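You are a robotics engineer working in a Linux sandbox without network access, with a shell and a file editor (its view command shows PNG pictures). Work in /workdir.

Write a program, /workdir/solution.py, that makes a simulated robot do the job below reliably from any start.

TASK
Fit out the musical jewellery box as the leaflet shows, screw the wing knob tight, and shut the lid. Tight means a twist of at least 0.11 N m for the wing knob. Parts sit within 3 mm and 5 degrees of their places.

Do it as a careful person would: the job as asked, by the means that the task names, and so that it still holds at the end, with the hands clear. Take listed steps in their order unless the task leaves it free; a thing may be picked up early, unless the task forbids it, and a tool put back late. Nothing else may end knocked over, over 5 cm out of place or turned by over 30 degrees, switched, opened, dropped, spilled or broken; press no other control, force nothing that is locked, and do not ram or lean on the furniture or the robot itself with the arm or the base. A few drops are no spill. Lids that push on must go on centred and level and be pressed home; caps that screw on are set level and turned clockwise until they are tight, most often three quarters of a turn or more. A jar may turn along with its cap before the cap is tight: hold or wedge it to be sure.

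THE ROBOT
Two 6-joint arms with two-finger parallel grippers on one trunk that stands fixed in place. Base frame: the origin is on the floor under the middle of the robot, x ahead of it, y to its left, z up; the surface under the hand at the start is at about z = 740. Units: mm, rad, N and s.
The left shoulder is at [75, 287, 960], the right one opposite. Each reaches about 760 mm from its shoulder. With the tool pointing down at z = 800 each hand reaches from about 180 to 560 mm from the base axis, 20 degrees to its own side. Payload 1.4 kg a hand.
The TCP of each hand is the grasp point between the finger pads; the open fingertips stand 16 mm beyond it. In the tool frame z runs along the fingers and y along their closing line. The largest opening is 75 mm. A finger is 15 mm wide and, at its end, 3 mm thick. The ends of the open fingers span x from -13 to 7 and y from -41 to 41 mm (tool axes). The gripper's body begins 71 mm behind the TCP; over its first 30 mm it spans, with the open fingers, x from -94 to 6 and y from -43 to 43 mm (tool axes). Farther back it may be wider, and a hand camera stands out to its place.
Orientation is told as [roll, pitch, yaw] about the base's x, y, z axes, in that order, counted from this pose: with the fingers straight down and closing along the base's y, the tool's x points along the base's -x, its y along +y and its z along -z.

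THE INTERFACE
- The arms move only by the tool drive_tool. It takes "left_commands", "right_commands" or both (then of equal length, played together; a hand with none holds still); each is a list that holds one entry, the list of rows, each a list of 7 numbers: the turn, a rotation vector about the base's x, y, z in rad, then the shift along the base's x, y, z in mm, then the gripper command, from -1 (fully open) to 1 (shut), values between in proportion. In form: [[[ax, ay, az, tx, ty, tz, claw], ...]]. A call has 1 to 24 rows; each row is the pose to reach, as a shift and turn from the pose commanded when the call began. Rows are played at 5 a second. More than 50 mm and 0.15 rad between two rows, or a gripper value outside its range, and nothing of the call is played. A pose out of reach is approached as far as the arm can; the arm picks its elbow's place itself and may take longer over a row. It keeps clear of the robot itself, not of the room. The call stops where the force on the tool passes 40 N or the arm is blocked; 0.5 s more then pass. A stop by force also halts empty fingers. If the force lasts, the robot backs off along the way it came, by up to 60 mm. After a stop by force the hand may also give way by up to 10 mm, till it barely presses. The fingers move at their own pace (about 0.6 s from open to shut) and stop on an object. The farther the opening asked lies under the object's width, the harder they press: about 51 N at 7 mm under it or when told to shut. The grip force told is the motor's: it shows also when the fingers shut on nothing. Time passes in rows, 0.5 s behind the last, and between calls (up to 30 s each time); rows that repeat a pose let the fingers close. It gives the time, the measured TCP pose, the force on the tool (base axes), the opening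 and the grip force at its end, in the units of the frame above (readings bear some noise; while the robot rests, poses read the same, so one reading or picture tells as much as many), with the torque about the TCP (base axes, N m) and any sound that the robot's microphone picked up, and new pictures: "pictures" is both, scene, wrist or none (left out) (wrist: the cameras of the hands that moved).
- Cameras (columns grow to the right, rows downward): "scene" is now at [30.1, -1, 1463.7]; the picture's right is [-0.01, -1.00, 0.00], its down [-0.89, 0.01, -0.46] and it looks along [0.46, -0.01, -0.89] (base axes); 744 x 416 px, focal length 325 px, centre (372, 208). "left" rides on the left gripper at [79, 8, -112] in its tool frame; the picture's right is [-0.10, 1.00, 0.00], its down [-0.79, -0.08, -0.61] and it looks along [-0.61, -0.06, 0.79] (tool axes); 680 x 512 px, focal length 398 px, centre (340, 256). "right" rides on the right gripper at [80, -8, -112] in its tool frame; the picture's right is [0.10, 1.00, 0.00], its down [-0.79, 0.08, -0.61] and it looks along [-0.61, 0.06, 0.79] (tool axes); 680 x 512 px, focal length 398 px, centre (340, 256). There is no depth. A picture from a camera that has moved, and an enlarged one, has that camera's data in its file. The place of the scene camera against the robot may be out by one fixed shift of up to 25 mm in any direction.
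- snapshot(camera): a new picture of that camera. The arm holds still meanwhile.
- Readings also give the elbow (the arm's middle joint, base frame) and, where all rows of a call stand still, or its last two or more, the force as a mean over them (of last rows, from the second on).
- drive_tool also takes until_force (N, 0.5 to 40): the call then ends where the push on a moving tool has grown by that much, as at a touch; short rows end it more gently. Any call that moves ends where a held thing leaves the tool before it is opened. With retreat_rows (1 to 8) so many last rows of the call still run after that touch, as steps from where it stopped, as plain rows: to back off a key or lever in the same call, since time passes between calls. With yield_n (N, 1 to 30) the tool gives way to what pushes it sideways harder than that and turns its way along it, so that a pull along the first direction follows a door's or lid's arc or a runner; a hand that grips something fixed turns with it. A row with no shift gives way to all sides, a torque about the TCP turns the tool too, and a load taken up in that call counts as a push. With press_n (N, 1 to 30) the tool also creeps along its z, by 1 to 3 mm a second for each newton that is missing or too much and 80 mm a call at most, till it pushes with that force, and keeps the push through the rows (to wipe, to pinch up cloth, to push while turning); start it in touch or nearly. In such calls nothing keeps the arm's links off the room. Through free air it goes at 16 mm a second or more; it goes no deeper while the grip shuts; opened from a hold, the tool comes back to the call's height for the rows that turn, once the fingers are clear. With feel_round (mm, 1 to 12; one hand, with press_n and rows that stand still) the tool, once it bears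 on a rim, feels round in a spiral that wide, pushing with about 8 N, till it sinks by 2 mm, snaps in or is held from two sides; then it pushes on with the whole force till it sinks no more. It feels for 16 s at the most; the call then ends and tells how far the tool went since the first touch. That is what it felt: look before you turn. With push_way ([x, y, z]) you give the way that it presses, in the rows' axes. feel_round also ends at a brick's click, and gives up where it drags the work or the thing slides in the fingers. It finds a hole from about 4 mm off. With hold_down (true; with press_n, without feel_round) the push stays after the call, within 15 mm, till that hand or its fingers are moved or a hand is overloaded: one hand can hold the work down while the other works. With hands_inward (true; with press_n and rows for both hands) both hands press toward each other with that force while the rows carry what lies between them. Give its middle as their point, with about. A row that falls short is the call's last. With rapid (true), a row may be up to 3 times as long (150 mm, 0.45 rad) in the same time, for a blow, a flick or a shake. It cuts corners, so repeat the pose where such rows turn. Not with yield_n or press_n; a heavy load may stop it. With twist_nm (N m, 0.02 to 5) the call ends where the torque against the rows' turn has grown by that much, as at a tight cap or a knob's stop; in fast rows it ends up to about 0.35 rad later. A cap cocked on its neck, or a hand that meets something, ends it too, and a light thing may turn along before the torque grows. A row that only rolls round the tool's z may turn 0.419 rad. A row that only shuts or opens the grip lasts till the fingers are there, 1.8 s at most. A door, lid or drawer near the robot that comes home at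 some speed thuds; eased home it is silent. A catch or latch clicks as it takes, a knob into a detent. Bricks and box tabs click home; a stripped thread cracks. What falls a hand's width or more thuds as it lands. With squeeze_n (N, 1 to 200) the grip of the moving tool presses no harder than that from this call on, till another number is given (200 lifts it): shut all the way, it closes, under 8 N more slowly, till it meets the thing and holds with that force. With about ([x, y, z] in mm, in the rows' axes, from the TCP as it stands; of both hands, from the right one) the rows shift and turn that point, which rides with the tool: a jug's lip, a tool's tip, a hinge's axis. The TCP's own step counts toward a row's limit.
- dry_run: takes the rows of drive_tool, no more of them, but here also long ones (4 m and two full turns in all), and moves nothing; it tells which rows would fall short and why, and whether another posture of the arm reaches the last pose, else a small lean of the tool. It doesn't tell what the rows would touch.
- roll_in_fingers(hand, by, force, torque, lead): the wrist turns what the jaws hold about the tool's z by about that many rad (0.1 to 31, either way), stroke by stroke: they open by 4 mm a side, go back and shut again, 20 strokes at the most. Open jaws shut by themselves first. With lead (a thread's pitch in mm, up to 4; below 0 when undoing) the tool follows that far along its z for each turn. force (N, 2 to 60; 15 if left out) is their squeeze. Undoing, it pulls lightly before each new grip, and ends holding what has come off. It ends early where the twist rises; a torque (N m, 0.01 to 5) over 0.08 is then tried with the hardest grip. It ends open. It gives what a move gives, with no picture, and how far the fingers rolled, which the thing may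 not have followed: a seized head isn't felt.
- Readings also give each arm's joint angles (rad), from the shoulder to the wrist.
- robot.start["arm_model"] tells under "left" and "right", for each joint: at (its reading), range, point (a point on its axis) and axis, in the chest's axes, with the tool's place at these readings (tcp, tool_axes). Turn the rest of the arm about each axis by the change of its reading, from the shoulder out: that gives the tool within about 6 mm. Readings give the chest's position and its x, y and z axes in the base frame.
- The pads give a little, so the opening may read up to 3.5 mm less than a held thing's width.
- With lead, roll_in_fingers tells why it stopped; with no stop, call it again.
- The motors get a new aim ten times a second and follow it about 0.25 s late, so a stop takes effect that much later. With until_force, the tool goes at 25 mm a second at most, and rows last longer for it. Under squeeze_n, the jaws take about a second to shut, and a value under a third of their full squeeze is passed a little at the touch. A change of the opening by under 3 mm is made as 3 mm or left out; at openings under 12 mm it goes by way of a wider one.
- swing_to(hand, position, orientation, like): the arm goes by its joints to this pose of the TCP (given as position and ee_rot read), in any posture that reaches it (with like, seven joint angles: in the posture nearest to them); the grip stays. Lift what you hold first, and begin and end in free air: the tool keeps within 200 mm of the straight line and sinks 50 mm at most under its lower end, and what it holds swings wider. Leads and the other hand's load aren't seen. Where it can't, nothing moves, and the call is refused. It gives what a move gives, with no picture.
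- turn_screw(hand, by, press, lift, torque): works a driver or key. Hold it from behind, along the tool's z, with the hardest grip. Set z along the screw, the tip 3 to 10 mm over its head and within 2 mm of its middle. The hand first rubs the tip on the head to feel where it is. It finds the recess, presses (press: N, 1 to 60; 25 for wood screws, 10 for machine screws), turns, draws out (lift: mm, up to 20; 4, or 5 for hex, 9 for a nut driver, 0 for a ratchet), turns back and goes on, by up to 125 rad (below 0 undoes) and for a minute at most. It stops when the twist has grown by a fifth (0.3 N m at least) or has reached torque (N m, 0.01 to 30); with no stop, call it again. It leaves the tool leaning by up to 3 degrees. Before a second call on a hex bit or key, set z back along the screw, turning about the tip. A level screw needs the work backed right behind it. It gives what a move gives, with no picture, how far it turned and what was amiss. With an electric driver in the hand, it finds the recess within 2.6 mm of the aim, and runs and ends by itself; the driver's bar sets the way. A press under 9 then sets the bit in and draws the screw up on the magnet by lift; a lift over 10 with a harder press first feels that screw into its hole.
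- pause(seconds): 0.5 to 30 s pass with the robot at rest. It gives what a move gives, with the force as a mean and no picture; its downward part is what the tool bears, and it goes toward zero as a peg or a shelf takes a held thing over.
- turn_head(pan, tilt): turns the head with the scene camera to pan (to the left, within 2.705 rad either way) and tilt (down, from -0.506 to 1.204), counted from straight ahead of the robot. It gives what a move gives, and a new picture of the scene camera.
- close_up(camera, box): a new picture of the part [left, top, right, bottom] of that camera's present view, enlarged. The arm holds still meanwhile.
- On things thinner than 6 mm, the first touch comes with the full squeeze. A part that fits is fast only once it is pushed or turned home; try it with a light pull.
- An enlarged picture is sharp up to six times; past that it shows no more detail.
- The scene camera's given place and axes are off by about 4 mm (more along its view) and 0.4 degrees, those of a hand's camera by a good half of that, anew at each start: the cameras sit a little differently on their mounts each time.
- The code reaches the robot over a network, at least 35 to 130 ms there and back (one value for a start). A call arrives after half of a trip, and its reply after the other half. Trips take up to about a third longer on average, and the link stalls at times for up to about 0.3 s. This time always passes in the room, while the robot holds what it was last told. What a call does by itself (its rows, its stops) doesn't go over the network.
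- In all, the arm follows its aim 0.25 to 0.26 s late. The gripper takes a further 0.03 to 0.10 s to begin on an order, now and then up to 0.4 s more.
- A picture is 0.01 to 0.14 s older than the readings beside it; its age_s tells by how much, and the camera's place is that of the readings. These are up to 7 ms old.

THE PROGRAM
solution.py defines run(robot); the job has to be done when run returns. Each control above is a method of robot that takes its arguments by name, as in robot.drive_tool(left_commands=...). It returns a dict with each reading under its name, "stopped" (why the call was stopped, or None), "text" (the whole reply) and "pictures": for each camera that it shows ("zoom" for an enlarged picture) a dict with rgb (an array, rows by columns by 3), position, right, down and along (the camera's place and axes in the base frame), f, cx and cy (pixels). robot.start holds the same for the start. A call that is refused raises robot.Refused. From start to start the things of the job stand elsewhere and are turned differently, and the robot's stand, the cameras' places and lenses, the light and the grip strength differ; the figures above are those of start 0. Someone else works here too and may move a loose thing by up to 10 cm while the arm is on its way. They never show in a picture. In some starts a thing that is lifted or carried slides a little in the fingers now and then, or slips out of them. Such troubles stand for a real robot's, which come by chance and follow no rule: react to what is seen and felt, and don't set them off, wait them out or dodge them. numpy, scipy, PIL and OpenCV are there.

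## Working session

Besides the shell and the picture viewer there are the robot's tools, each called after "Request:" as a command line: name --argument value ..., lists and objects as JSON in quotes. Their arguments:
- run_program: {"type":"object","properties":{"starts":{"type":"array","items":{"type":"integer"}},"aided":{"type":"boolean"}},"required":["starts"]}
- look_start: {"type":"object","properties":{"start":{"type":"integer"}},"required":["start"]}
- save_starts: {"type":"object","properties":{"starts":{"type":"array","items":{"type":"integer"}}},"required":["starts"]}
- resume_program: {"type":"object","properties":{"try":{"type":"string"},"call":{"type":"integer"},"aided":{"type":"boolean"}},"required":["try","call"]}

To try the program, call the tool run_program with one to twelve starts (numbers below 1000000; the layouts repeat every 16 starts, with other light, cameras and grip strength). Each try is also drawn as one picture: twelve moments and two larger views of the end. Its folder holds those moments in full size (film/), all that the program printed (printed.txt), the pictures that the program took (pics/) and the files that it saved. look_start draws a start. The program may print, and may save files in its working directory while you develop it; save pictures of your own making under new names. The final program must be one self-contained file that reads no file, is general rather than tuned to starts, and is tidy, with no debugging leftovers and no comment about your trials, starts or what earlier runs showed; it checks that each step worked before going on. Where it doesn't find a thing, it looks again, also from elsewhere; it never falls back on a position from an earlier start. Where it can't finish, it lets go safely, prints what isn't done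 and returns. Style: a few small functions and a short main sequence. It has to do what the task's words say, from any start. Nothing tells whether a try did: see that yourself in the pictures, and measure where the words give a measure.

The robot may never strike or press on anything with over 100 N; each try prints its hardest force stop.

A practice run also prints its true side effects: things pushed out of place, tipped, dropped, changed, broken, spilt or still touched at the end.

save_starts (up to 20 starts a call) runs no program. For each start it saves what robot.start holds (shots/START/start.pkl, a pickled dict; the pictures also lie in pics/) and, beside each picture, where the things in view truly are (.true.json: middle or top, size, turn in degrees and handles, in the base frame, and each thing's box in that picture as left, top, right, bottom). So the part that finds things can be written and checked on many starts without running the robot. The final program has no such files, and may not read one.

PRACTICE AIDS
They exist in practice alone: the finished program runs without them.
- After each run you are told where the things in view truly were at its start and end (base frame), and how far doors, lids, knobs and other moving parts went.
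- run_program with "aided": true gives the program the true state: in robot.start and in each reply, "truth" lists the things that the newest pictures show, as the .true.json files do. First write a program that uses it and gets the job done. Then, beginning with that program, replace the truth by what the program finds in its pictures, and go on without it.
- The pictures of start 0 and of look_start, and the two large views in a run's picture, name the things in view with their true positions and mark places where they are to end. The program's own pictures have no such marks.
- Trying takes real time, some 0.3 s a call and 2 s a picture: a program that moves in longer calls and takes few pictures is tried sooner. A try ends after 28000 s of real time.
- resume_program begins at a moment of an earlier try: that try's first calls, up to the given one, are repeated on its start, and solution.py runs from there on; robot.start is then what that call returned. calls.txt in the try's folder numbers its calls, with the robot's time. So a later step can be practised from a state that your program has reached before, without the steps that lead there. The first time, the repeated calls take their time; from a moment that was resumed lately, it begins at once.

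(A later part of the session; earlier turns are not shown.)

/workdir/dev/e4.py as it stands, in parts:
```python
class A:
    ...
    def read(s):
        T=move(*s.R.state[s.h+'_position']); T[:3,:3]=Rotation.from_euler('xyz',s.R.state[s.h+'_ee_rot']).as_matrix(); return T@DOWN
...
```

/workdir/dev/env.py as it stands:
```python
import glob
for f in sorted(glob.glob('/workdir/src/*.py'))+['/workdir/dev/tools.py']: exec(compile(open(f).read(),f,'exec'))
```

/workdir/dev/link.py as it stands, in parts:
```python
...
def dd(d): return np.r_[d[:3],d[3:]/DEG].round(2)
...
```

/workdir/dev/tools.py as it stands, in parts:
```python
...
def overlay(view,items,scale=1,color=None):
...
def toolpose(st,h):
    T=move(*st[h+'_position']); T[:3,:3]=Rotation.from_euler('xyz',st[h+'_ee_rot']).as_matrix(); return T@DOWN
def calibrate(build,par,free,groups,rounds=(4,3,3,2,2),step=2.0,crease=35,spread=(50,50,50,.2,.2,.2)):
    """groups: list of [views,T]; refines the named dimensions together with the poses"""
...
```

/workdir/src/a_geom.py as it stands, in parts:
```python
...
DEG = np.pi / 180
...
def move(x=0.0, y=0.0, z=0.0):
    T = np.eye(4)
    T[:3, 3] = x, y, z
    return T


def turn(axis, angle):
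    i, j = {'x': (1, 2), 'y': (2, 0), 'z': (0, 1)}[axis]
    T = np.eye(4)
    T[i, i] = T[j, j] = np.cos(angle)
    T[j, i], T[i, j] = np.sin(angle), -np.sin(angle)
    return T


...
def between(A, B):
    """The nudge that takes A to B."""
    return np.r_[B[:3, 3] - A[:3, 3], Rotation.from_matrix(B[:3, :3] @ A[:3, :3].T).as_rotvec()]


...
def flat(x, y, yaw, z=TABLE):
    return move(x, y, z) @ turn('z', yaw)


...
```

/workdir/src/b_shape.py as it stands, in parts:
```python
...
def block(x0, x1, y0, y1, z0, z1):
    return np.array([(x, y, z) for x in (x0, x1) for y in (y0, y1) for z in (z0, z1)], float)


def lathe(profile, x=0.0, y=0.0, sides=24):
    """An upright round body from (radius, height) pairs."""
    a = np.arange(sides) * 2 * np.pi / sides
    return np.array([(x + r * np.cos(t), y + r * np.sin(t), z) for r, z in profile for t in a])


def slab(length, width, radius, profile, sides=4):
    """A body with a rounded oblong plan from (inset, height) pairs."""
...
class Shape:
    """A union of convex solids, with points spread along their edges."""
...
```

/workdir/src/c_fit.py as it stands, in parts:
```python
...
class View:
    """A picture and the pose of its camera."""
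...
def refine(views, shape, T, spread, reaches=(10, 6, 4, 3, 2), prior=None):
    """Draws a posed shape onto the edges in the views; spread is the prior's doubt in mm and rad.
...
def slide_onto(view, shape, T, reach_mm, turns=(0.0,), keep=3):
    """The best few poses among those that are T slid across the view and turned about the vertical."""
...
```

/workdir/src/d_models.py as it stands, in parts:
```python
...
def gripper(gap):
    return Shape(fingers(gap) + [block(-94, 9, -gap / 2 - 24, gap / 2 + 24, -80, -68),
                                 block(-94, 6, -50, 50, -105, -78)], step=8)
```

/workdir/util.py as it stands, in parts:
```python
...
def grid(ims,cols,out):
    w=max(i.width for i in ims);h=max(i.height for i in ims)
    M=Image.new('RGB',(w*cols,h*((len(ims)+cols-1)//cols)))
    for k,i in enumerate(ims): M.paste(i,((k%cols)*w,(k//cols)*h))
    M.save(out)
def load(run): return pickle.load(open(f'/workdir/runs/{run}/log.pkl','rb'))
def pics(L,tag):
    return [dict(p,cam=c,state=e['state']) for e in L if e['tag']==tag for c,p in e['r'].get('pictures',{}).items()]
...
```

View /tmp/a.png

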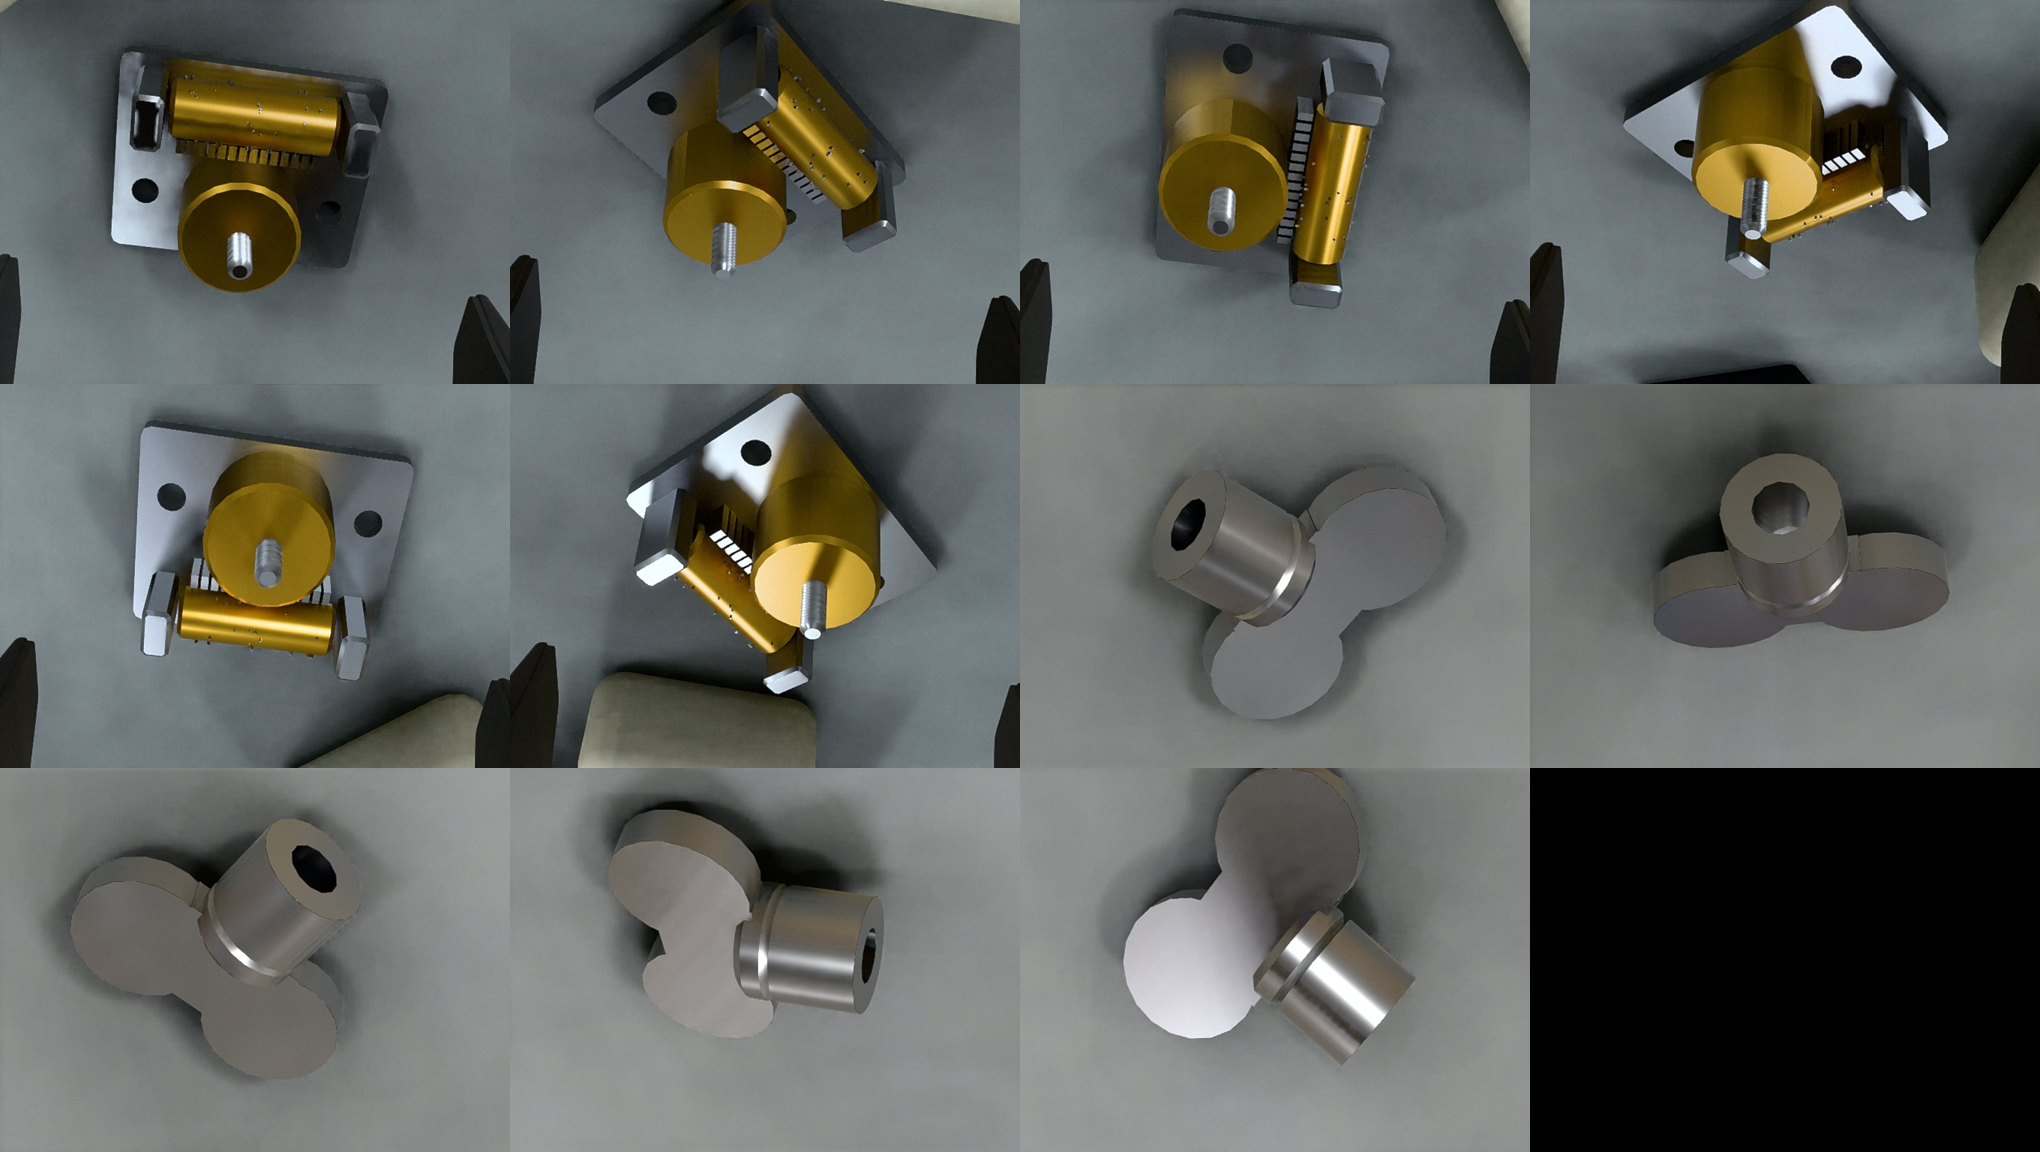

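View /tmp/b.png

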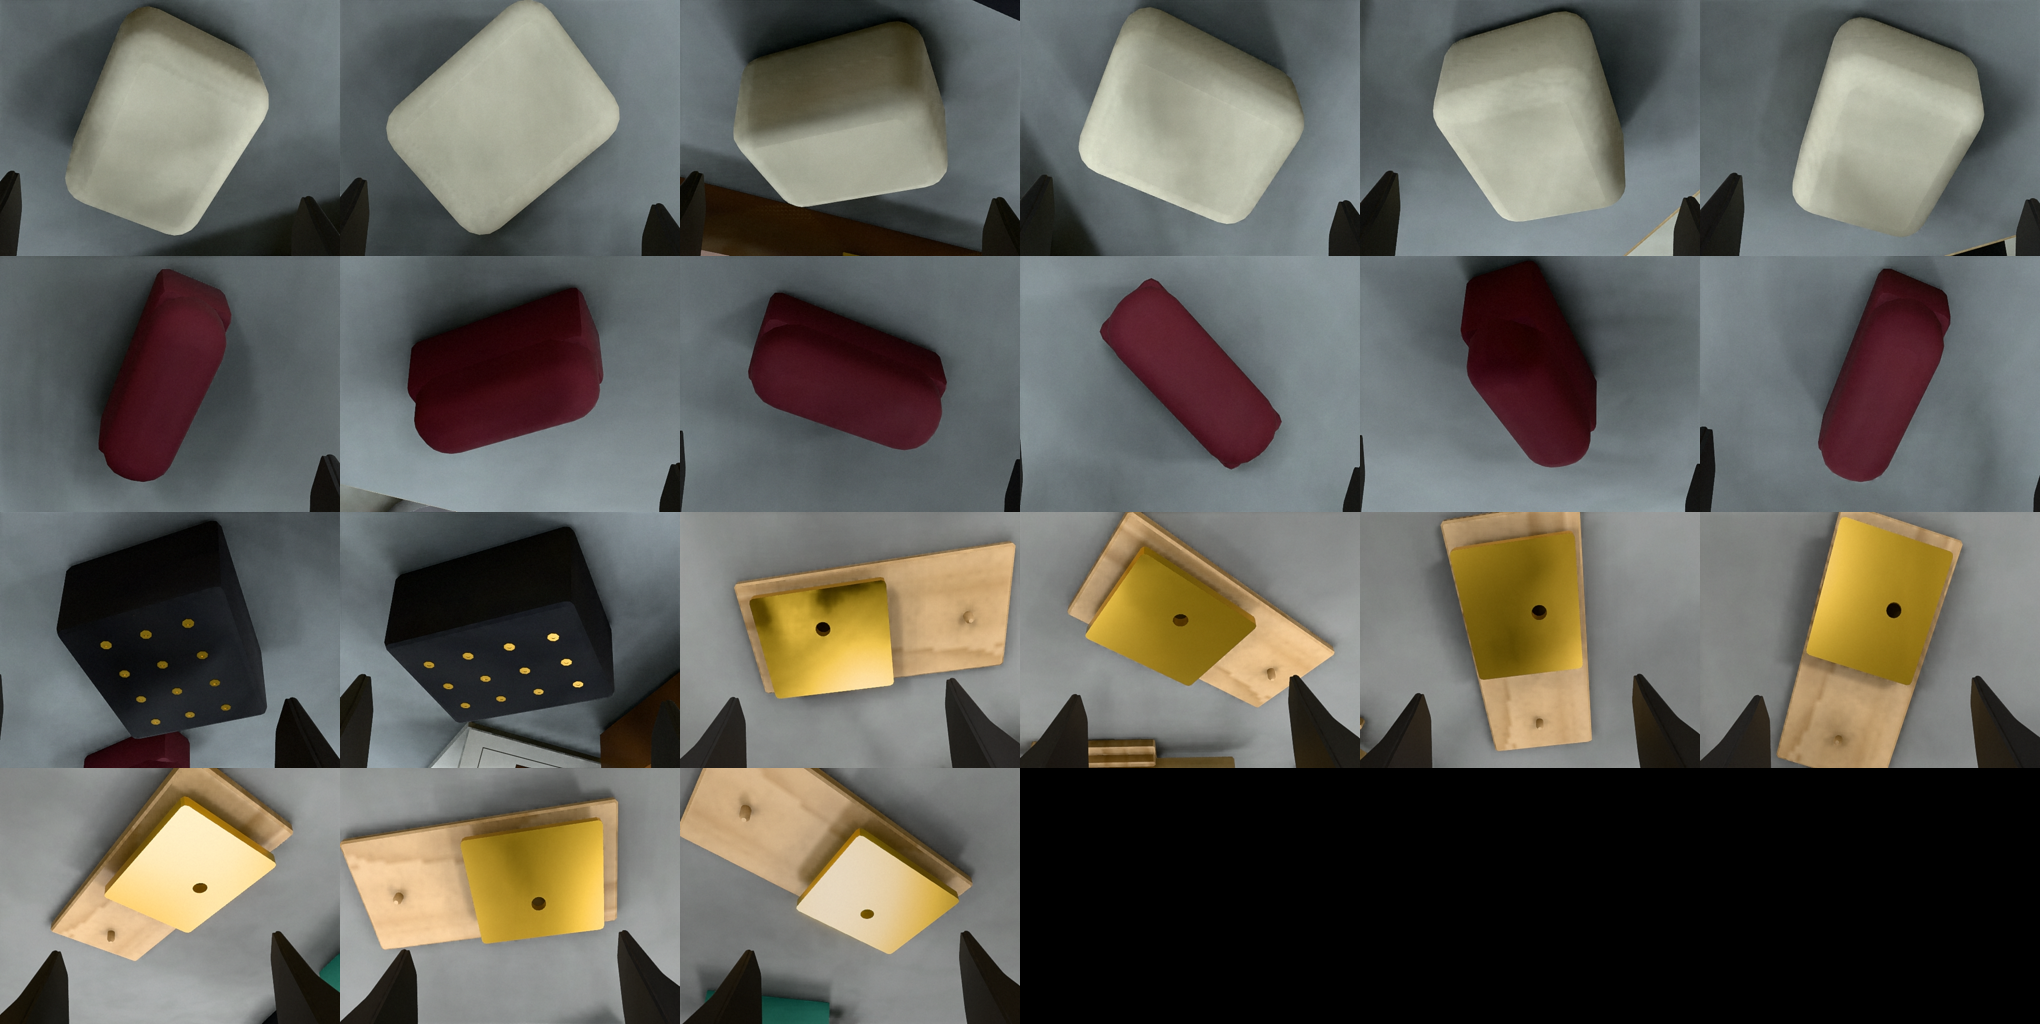

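```bash
cd /workdir && cat > dev/c_parts.py <<'E'
exec(open('/workdir/dev/env.py').read())
import inspect
def disc(r,x,y,z,n=16): return lathe([(r,z),(r,z+.05)],x,y,n)
def movement(t=3,cr=2.5,hx=21,hy=8,hr=2.9,dy=8,dr=11.5,dh=23,ch=1,sr=2.5,px=22,py=-13,pw=4,pl=10,ph=23,cz=14,cyr=5.5,cl=17.5,cy=-13):
    return [slab(56,44,cr,[(0,0),(0,t)],2),disc(hr,hx,hy,t),disc(hr,-hx,hy,t),lathe([(dr,t),(dr,dh-ch),(dr-ch,dh)],0,dy),lathe([(sr,dh),(sr,34),(sr-.9,35)],0,dy,12),
      *[block(s*px-pw/2,s*px+pw/2,py-pl/2,py+pl/2,t,ph) for s in (1,-1)],lathe([(cyr,-cl),(cyr,cl)],cz,cy,16)[:,::-1]]
def knob(hr=6,hh=13,br=2.6,wx=8.5,wz=19,wr=7,wt=2,b0=13,b1=21,ch=1):
    return [lathe([(hr,0),(hr,hh-ch),(hr-ch,hh)]),disc(br,0,0,-.05,12),*[lathe([(wr,-wt),(wr,wt)],s*wx,wz)[:,[0,2,1]] for s in (1,-1)],block(-wx,wx,-wt,wt,b0,b1)]
def arc(r,z,s,n=3): return [(r*(1-np.cos(a)),z+s*r*np.sin(a)-s*r) for a in np.linspace(0,np.pi/2,n+1)]
def pillow(r=8,rt=8,rb=7,l=62,w=49,h=35): return [slab(l,w,r+.1,arc(rb*r/8,0,-1)+arc(rt*r/8.2,h,1),3)]
def roll(w=21,l=53,h1=19,r1=1.5,w2=21,l2=53,r=9,z0=10): return [slab(w,l,r1,[(0,0),(0,h1)],2),slab(w2,l2,r+.1,[(0,z0)]+arc(r,33,1),3)]
def pad(r=2,h=30,dx=14,dy=14,dr=1.6,l=62,w=52): return [slab(l,w,r,[(0,0),(0,h)],2)]+[disc(dr,dx*i,dy*j,h,8) for i in (-1.5,-.5,.5,1.5) for j in (-1,0,1)]
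def cover(r=2,hy=8,hr=3.3,t=5,l=62,w=52): return [slab(l,w,r,[(0,0),(0,t)],2),disc(hr,0,hy,t)]
def rest(t=6,cx=-25,pgx=40,pgh=14,pgr=2): return [slab(130,60,1.5,[(0,0),(0,t)],1),lathe([(pgr,t),(pgr,pgh-2),(pgr/2,pgh)],pgx,0,8)]+[c+(cx,0,14) for c in cover()]
def defaults(f): return {k:v.default for k,v in inspect.signature(f).parameters.items()}
def views(L,tag,h):
    out=[]
    for p in pics(L,tag):
        v=View(p); v.blockers=[(gripper(p['state'][h+'_finger_gap']),toolpose(p['state'],h),4)]; out.append(v)
    return out
def cal(f,tag,h,T0,fixed=(),rounds=(16,12,8,6,4,3),step=1.0,par=None,V=None):
    par=par or defaults(f); S=Shape(f(**par),step); G=[]
    for v in V or views(L,tag,h):
        c=slide_onto(v,S,T0,12,turns=np.arange(-4,5,2)*DEG)
        T,sup,_=max((refine([v],S,M,(5,5,5,.03,.03,.03),(20,14,10,6,4),prior=T0) for M in c),key=lambda r:r[1]); G.append([[v],T,T0,(5,5,5,.03,.03,.03)])
    par=calibrate(f,par,[k for k in par if k not in fixed],G,rounds,step); S=Shape(f(**par),step)
    print(tag,[round(refine(g[0],S,g[1],g[3],(3,2))[1],2) for g in G],np.mean([dd(between(T0,g[1])) for g in G],0),np.std([dd(between(T0,g[1])) for g in G],0))
    return [overlay(g[0][0],[(S,g[1])]) for g in G]
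L=load('011_start0')
if __name__=='__main__':
    a=cal(movement,'mov','right',flat(434,-292,152*DEG))
    b=cal(knob,'knob','left',move(509,225,746)@turn('z',23*DEG)@turn('x',108*DEG)@move(z=-13))
    grid([a[0],a[3],a[4],b[0],b[1],b[3]],3,'/tmp/a.png')
E
python3 dev/c_parts.py
```

```text
{'t': 3.98, 'cr': 2.08, 'hx': 20.97, 'hy': 7.98, 'hr': 3.0, 'dy': 7.93, 'dr': 12.02, 'dh': 23.01, 'ch': 0.0, 'sr': 2.58, 'px': 20.97, 'py': -14.49, 'pw': 4.1, 'pl': 11.01, 'ph': 22.79, 'cz': 14.87, 'cyr': 5.11, 'cl': 17.69, 'cy': -12.52} rms 0.08
mov [0.58, 0.58, 0.54, 0.62, 0.6, 0.64] [-3.42 -1.13  2.59 -0.04  1.63  0.53] [0.52 1.74 1.17 0.31 0.18 0.15]
{'hr': 6.04, 'hh': 13.09, 'br': 2.86, 'wx': 8.54, 'wz': 18.59, 'wr': 7.52, 'wt': 2.06, 'b0': 13.21, 'b1': 22.13, 'ch': 0.99} rms 0.03
knob [0.55, 0.64, 0.53, 0.65, 0.62] [-0.9  -0.84 -1.03 -0.61  0.34 -0.74] [1.19 1.08 0.46 0.31 0.41 0.21]
```

View /tmp/a.png

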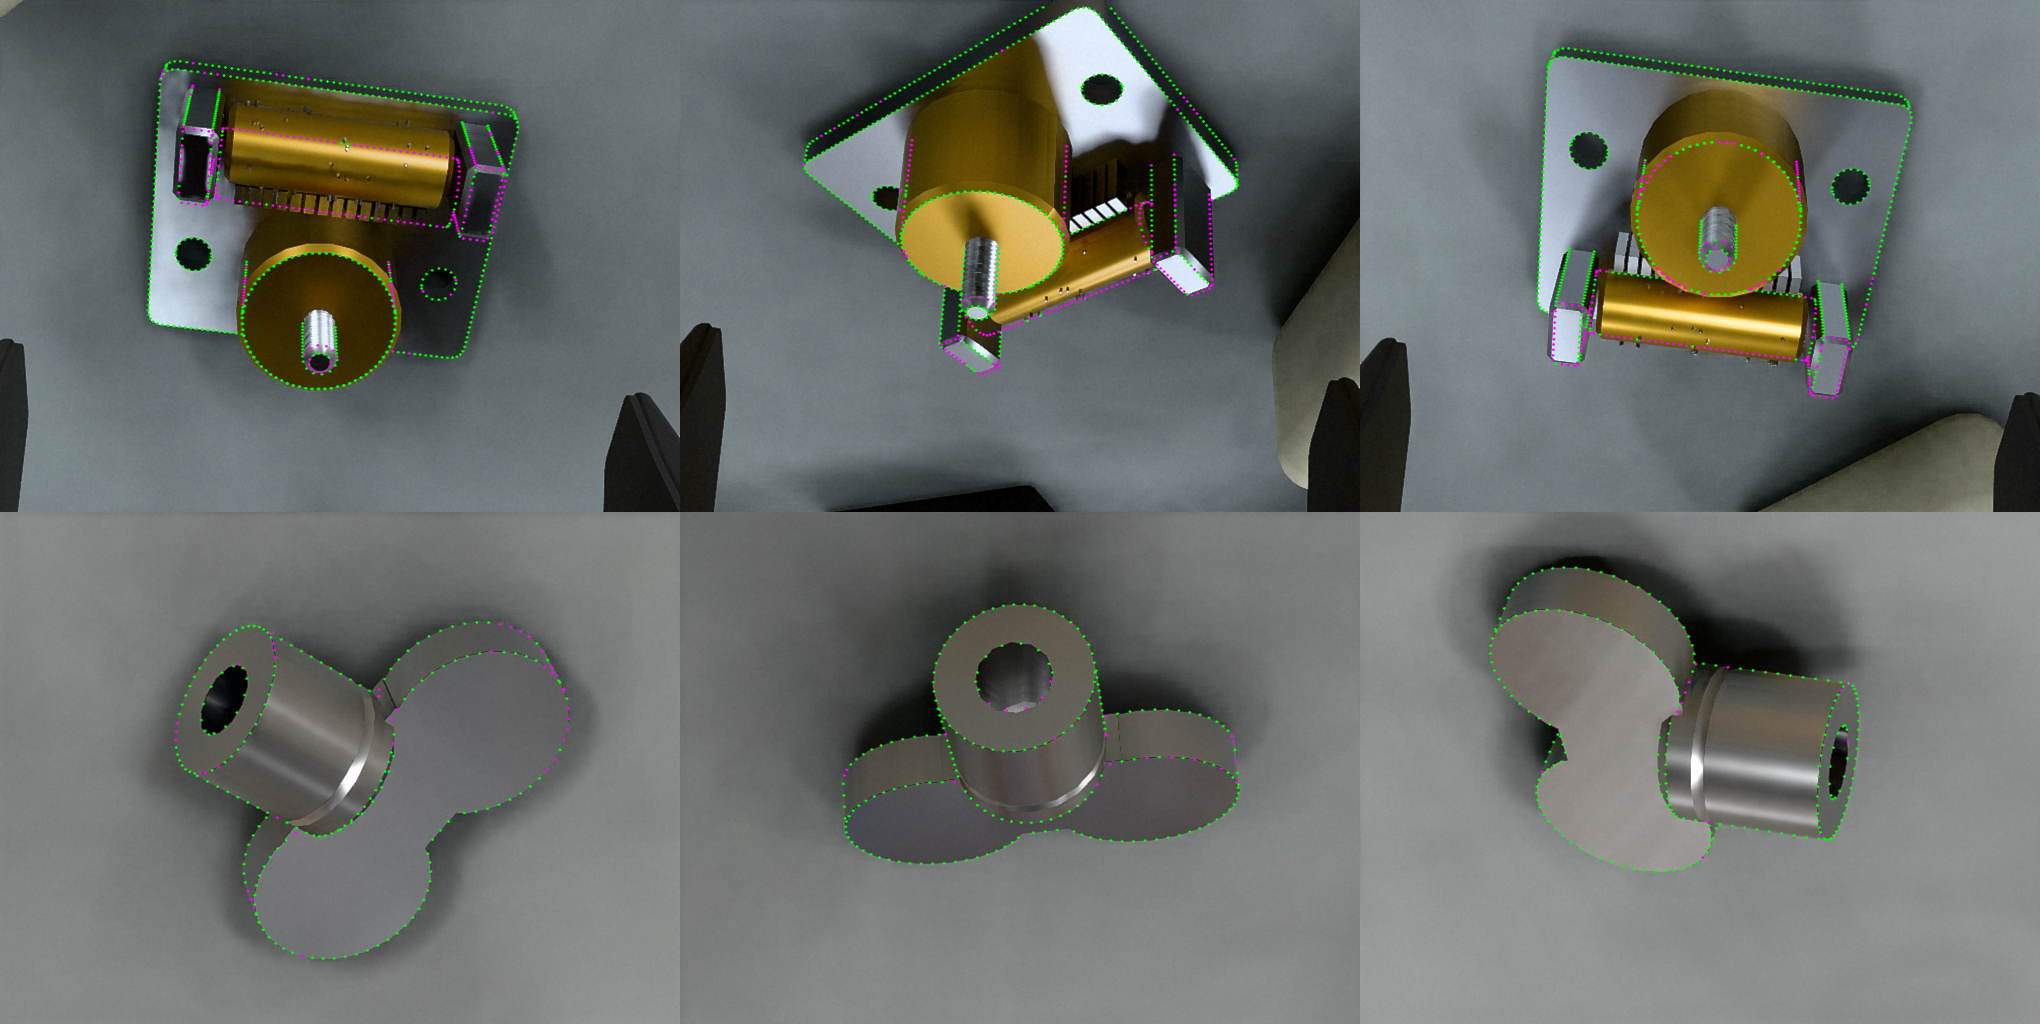

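```bash
cd /workdir && cat > /tmp/c2.py <<'E'
__name__='x'
exec(open('/workdir/dev/c_parts.py').read())
p=defaults(movement); p.update(t=4,cr=2,hr=3,dr=13,ch=1,px=21,py=-15,pw=4.6,pl=11,ph=22.7,cy=-15,cz=13,cyr=5,cl=17)
a=cal(movement,'mov','right',flat(434,-292,152*DEG),fixed=('t','cr','hx','hy','hr','dy'),par=p,rounds=(12,8,6,4,3))
b=cal(pillow,'pillow','right',flat(287,-101,-46*DEG),fixed=('l',))
c=cal(roll,'roll','right',flat(295,-402,-42*DEG),fixed=('l','z0'))
d=cal(pad,'pad','right',flat(579,-244,-44*DEG),fixed=('l',))
e=cal(rest,'cover','left',flat(378,339,-22*DEG))
f=cal(cover,'cover','left',flat(355,349,-22*DEG,754),fixed=('l',),rounds=(8,6,4,3))
grid([i.resize((510,384)) for i in (a[0],a[1],a[3],b[0],b[2],c[0],c[1],c[4],d[0],e[0],e[4],f[1])],4,'/tmp/a.png')
grid([Image.fromarray(p['rgb']) for p in pics(L,'rack')],3,'/tmp/b.png')
E
python3 /tmp/c2.py
```

```text
{'t': 4.0, 'cr': 2.0, 'hx': 21.0, 'hy': 8.0, 'hr': 3.0, 'dy': 8.0, 'dr': 12.97, 'dh': 23.01, 'ch': 0.98, 'sr': 2.6, 'px': 20.97, 'py': -14.51, 'pw': 4.1, 'pl': 11.04, 'ph': 22.89, 'cz': 11.67, 'cyr': 5.57, 'cl': 16.71, 'cy': -14.4} rms 0.08
mov [0.63, 0.63, 0.57, 0.66, 0.66, 0.64] [-3.39 -1.2   2.43 -0.17  1.7   0.54] [0.48 1.66 1.2  0.22 0.15 0.16]
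{'r': 8.77, 'rt': 5.38, 'rb': 5.61, 'l': 62.0, 'w': 48.97, 'h': 34.02} rms 0.07
pillow [0.77, 0.81, 0.81, 0.77, 0.74, 0.77] [-2.5  -3.79  4.63 -0.32  1.41  1.12] [0.91 0.96 2.31 0.29 0.29 0.17]
{'w': 20.05, 'l': 53.0, 'h1': 18.35, 'r1': 1.22, 'w2': 21.0, 'l2': 53.94, 'r': 8.7, 'z0': 10.0} rms 0.07
roll [0.59, 0.58, 0.6, 0.69, 0.57, 0.59] [-2.94  0.47  2.71  0.12  1.75  0.81] [0.72 0.77 2.08 1.47 1.07 0.42]
{'r': 0.87, 'h': 29.2, 'dx': 14.19, 'dy': 13.01, 'dr': 1.42, 'l': 62.0, 'w': 51.78} rms 0.07
pad [0.56, 0.59] [-0.35 -0.76  0.77 -0.12  1.36  1.4 ] [0.23 0.72 1.1  0.15 0.17 0.11]
{'t': 4.56, 'cx': -25.11, 'pgx': 42.56, 'pgh': 9.57, 'pgr': 0.02} rms 0.08
cover [0.72, 0.68, 0.71, 0.71, 0.64, 0.74, 0.69] [-3.15 -0.14  0.25 -0.09  0.73 -0.37] [1.58 1.74 1.77 0.74 0.5  0.15]
{'r': 2.21, 'hy': 8.0, 'hr': 3.41, 't': 4.71, 'l': 62.0, 'w': 52.53} rms 0.04
cover [0.86, 0.81, 0.81, 0.87, 0.79, 0.85, 0.81] [-3.28 -0.6   0.57 -0.21  0.75 -0.32] [1.54 1.92 1.3  0.57 0.62 0.16]
```

View /tmp/a.png

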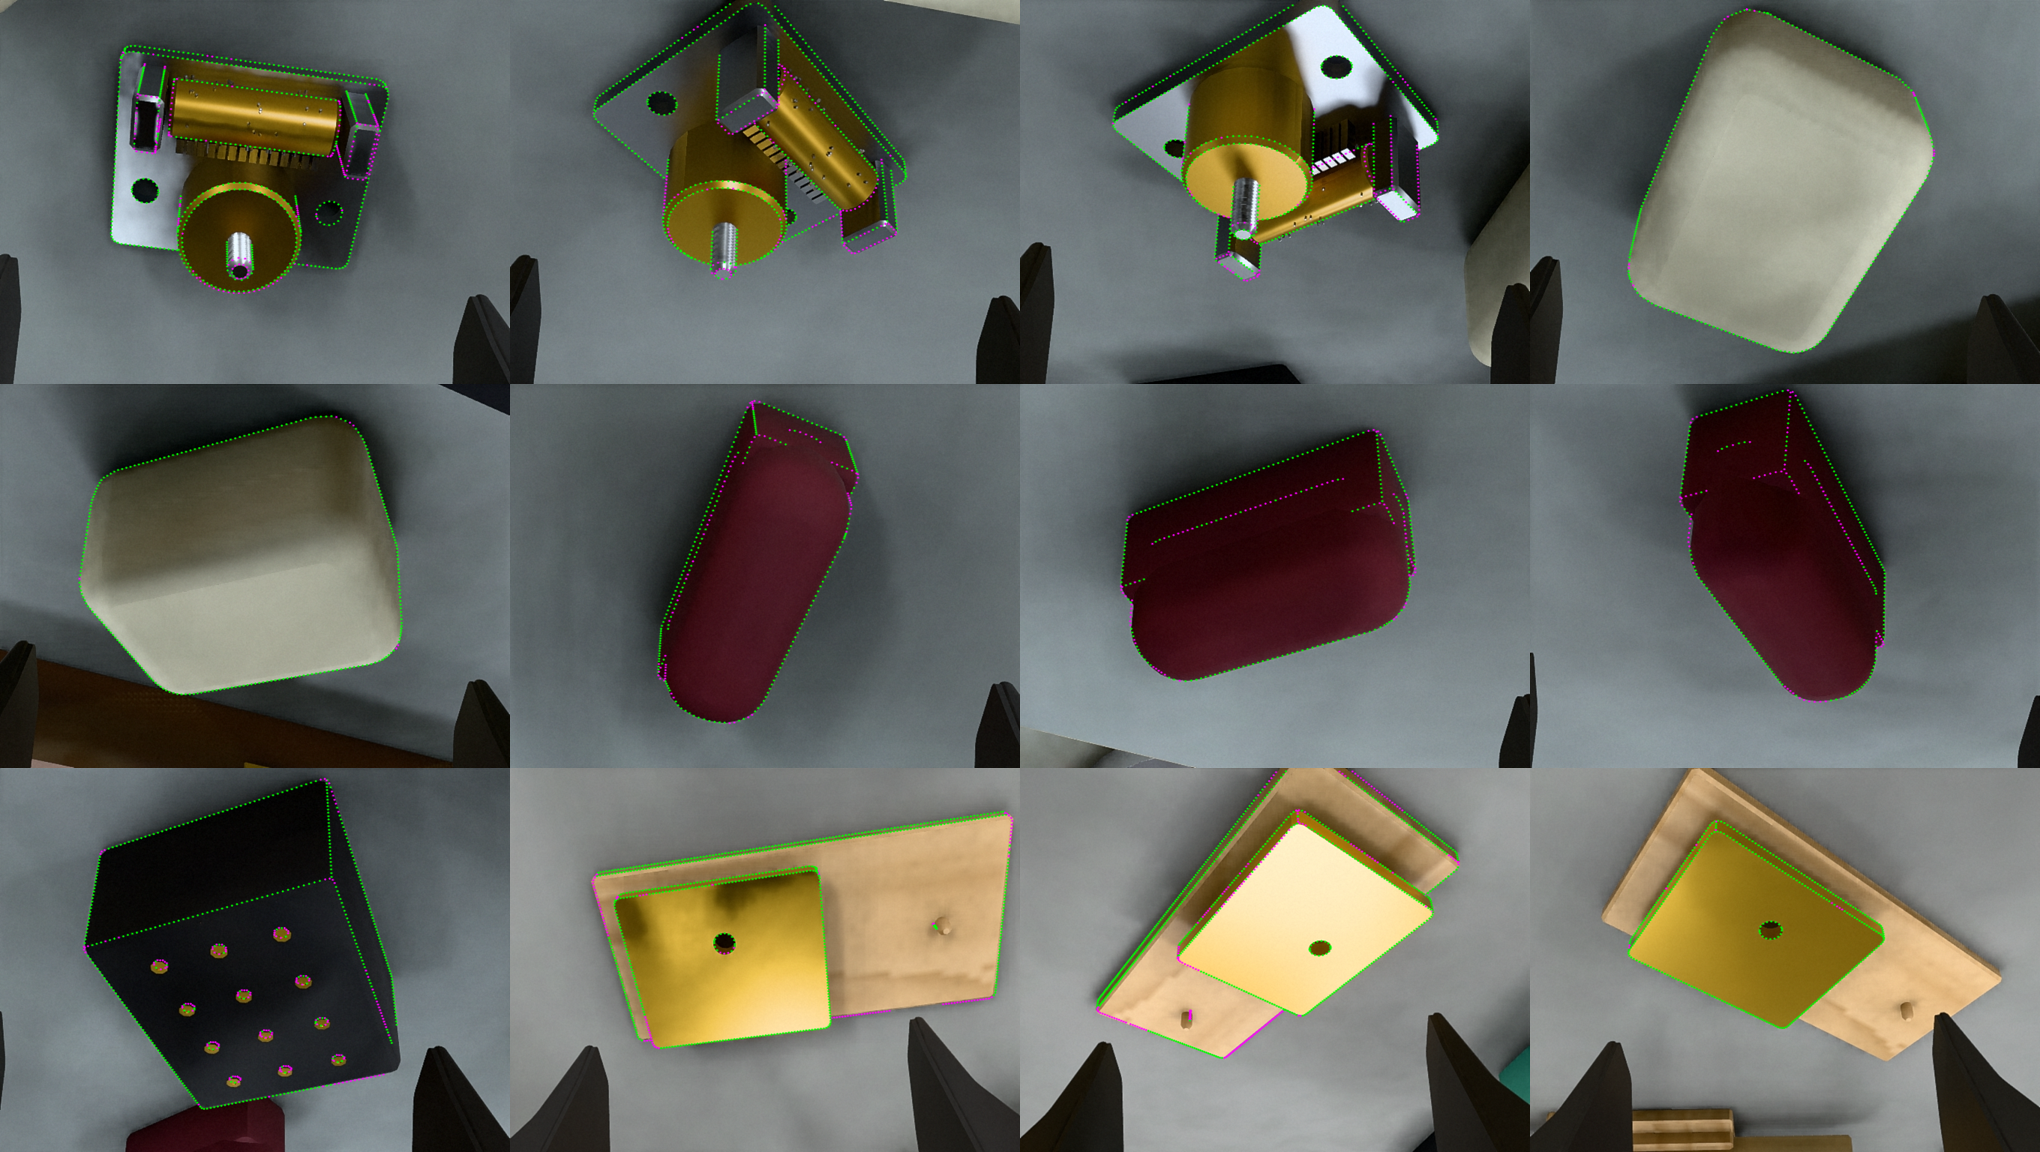

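View /tmp/b.png

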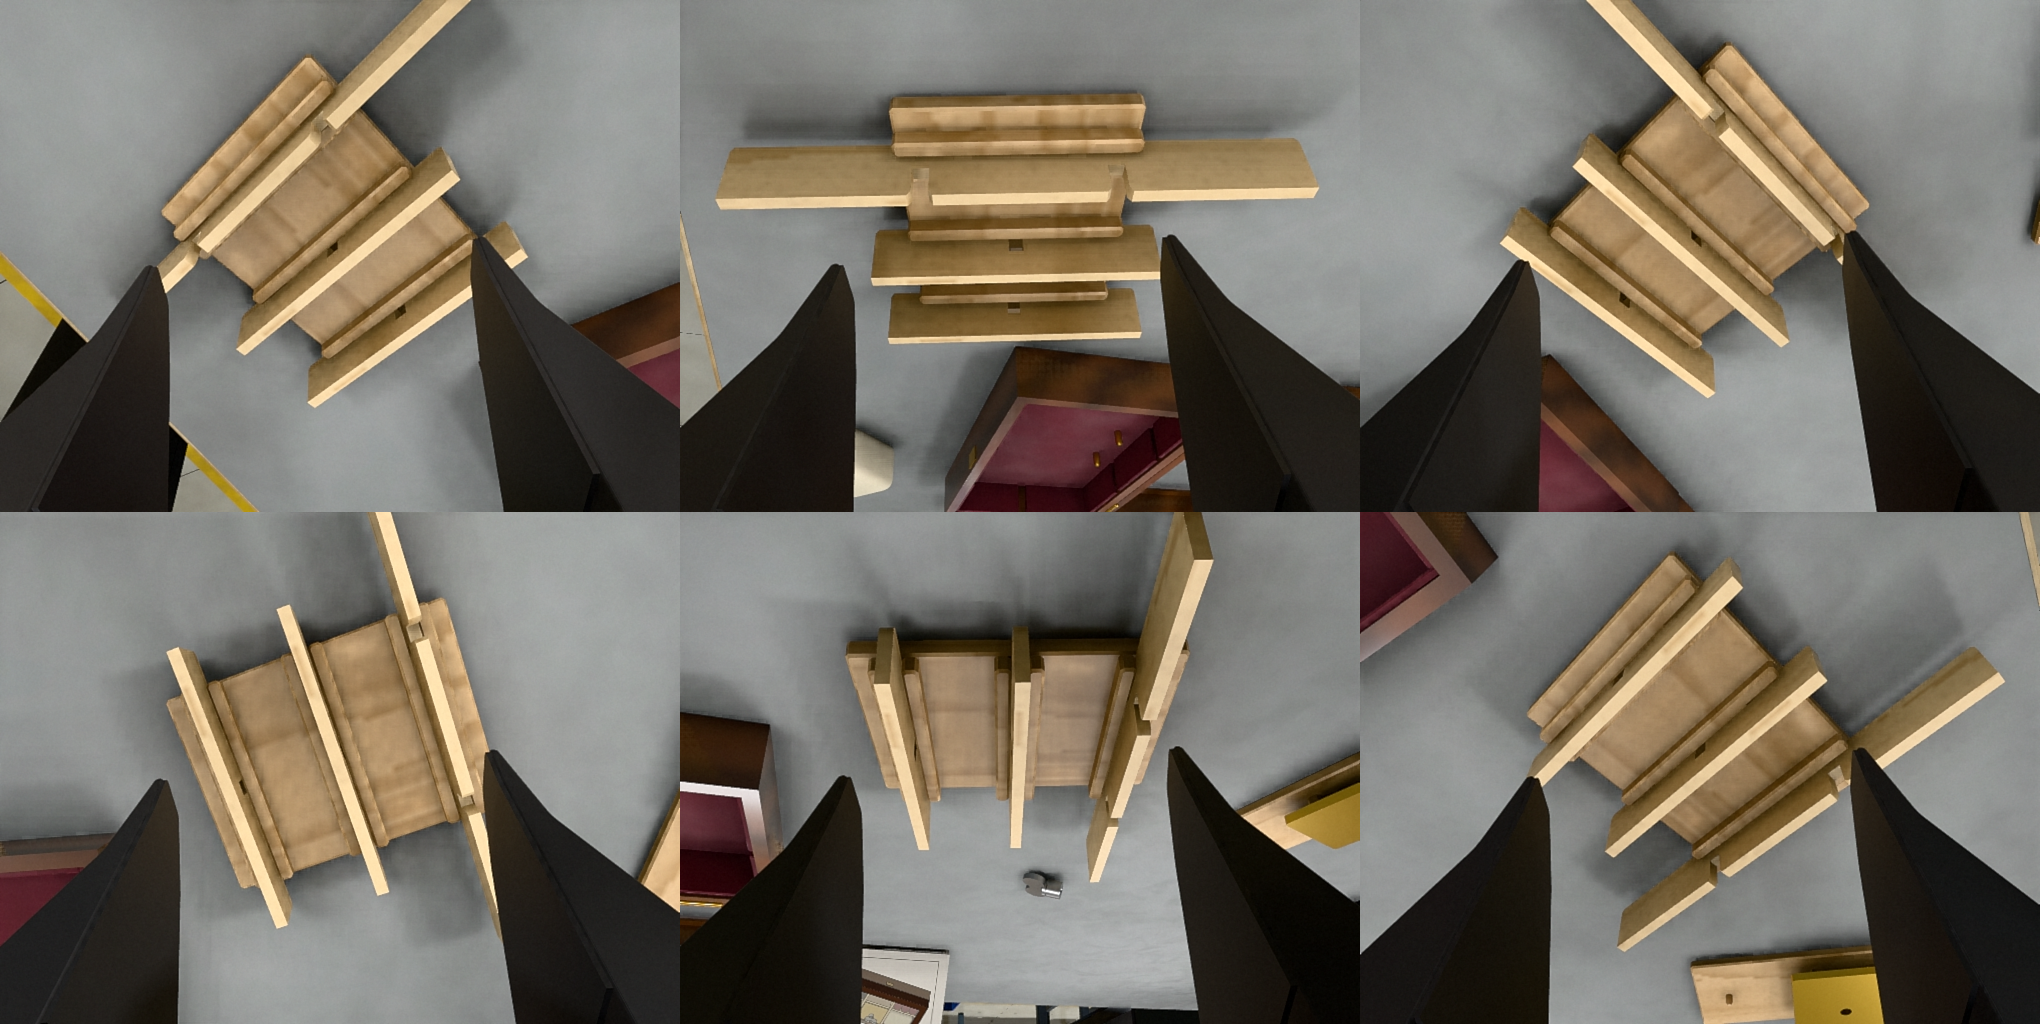

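```bash
cd /workdir && cat > /tmp/c2.py <<'E'
__name__='x'
exec(open('/workdir/dev/c_parts.py').read())
def plank(poly,t=2.5): return np.array([(x,y,z) for x,z in poly for y in (-t,t)])
def longd(l=104.5,n=3.1,nz=13,fl=1.5,fz=22,c=2,t=2.5):
    out=[plank([(-l+c,0),(l-c,0),(l,c),(l,nz),(-l,nz),(-l,c)],t)]
    out+=[plank([(-35+n,nz),(35-n,nz),(35-n,fz),(35-n-fl,26),(-35+n+fl,26),(-35+n,fz)],t)]
    out+=[plank([(35+n,nz),(l,nz),(l,26),(35+n+fl,26),(35+n,fz)],t)*(s,1,1) for s in (1,-1)]
    return out
def shortd(l=59.5,n=3.1,nz=13,c=2,t=2.5):
    return [plank([(-l,nz),(l,nz),(l,26),(-l,26)],t)]+[plank([(n,0),(l-c,0),(l,c),(l,nz),(n,nz)],t)*(s,1,1) for s in (1,-1)]
def rack(l1=104.5,l2=59.5,n=3.1,n2=3.1,nz=13,nz2=13,fl=1.5,fz=22,c=2,t=2.5,bt=8,ri=3.2,ro=7.5,rh=16,rl=45,sp=45):
    S=[block(-45,45,-62.5,62.5,0,bt)]+[block(-rl,rl,k*sp+s*ri,k*sp+s*ro,bt,rh) for k in (-1,0,1) for s in (1,-1)]
    return S+[p+(0,sp,8.05) for p in longd(l1,n,nz,fl,fz,c,t)]+[p+(0,y,8.05) for y in (0,-sp) for p in shortd(l2,n2,nz2,c,t)]
a=cal(rack,'rack','left',flat(344,158,15*DEG),fixed=('sp','bt'),rounds=(6,4,3,3,2),step=2)
def roll(w=20.8,l=53,h1=18.3,r1=1.2,w2=20.4,l2=52.8,r=8.7,rt=8.6,h=33): return [slab(w,l,r1,[(0,0),(0,h1)],2),slab(w2,l2,r,[(0,h1)]+arc(min(rt,r-.1),h,1),3)]
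c=cal(roll,'roll','right',flat(295,-402,-42*DEG),fixed=('l',),rounds=(8,6,4,3))
def pad(r=1.5,h=29.5,dx=14.2,dy=13,dr=1.9,l=62,w=52,dh=.6): return [slab(l,w,r,[(0,0),(0,h)],2)]+[lathe([(dr,h),(dr,h+dh)],dx*i,dy*j,8) for i in (-1.5,-.5,.5,1.5) for j in (-1,0,1)]
d=cal(pad,'pad','right',flat(579,-244,-44*DEG),fixed=('l',),rounds=(8,6,4,3))
grid([i for i in (a[1],a[3],a[5],c[1],c[4],d[0])],3,'/tmp/a.png')
E
python3 /tmp/c2.py
```

```text
{'l1': 104.8, 'l2': 59.46, 'n': 3.16, 'n2': 3.01, 'nz': 12.12, 'nz2': 13.24, 'fl': 1.17, 'fz': 23.74, 'c': 1.76, 't': 2.61, 'bt': 8.0, 'ri': 3.09, 'ro': 9.1, 'rh': 14.77, 'rl': 45.0, 'sp': 45.0} rms 0.09
rack [0.67, 0.74, 0.7, 0.65, 0.65, 0.71] [-4.4  -1.45 -0.22 -0.5   1.05 -0.9 ] [1.97 1.32 1.83 0.32 0.62 0.21]
{'w': 20.61, 'l': 53.0, 'h1': 17.57, 'r1': 2.17, 'w2': 20.74, 'l2': 53.47, 'r': 9.48, 'rt': 5.88, 'h': 31.37} rms 0.05
roll [0.63, 0.64, 0.66, 0.69, 0.6, 0.66] [-3.08  0.61  3.65  0.03  1.51  0.81] [0.48 0.66 2.42 0.16 0.72 0.13]
{'r': 0.92, 'h': 29.14, 'dx': 14.23, 'dy': 13.25, 'dr': 1.95, 'l': 62.0, 'w': 51.81, 'dh': 0.89} rms 0.07
pad [0.66, 0.69] [-0.39 -0.79  0.79 -0.12  1.4   1.38] [0.26 0.72 1.04 0.17 0.17 0.12]
```

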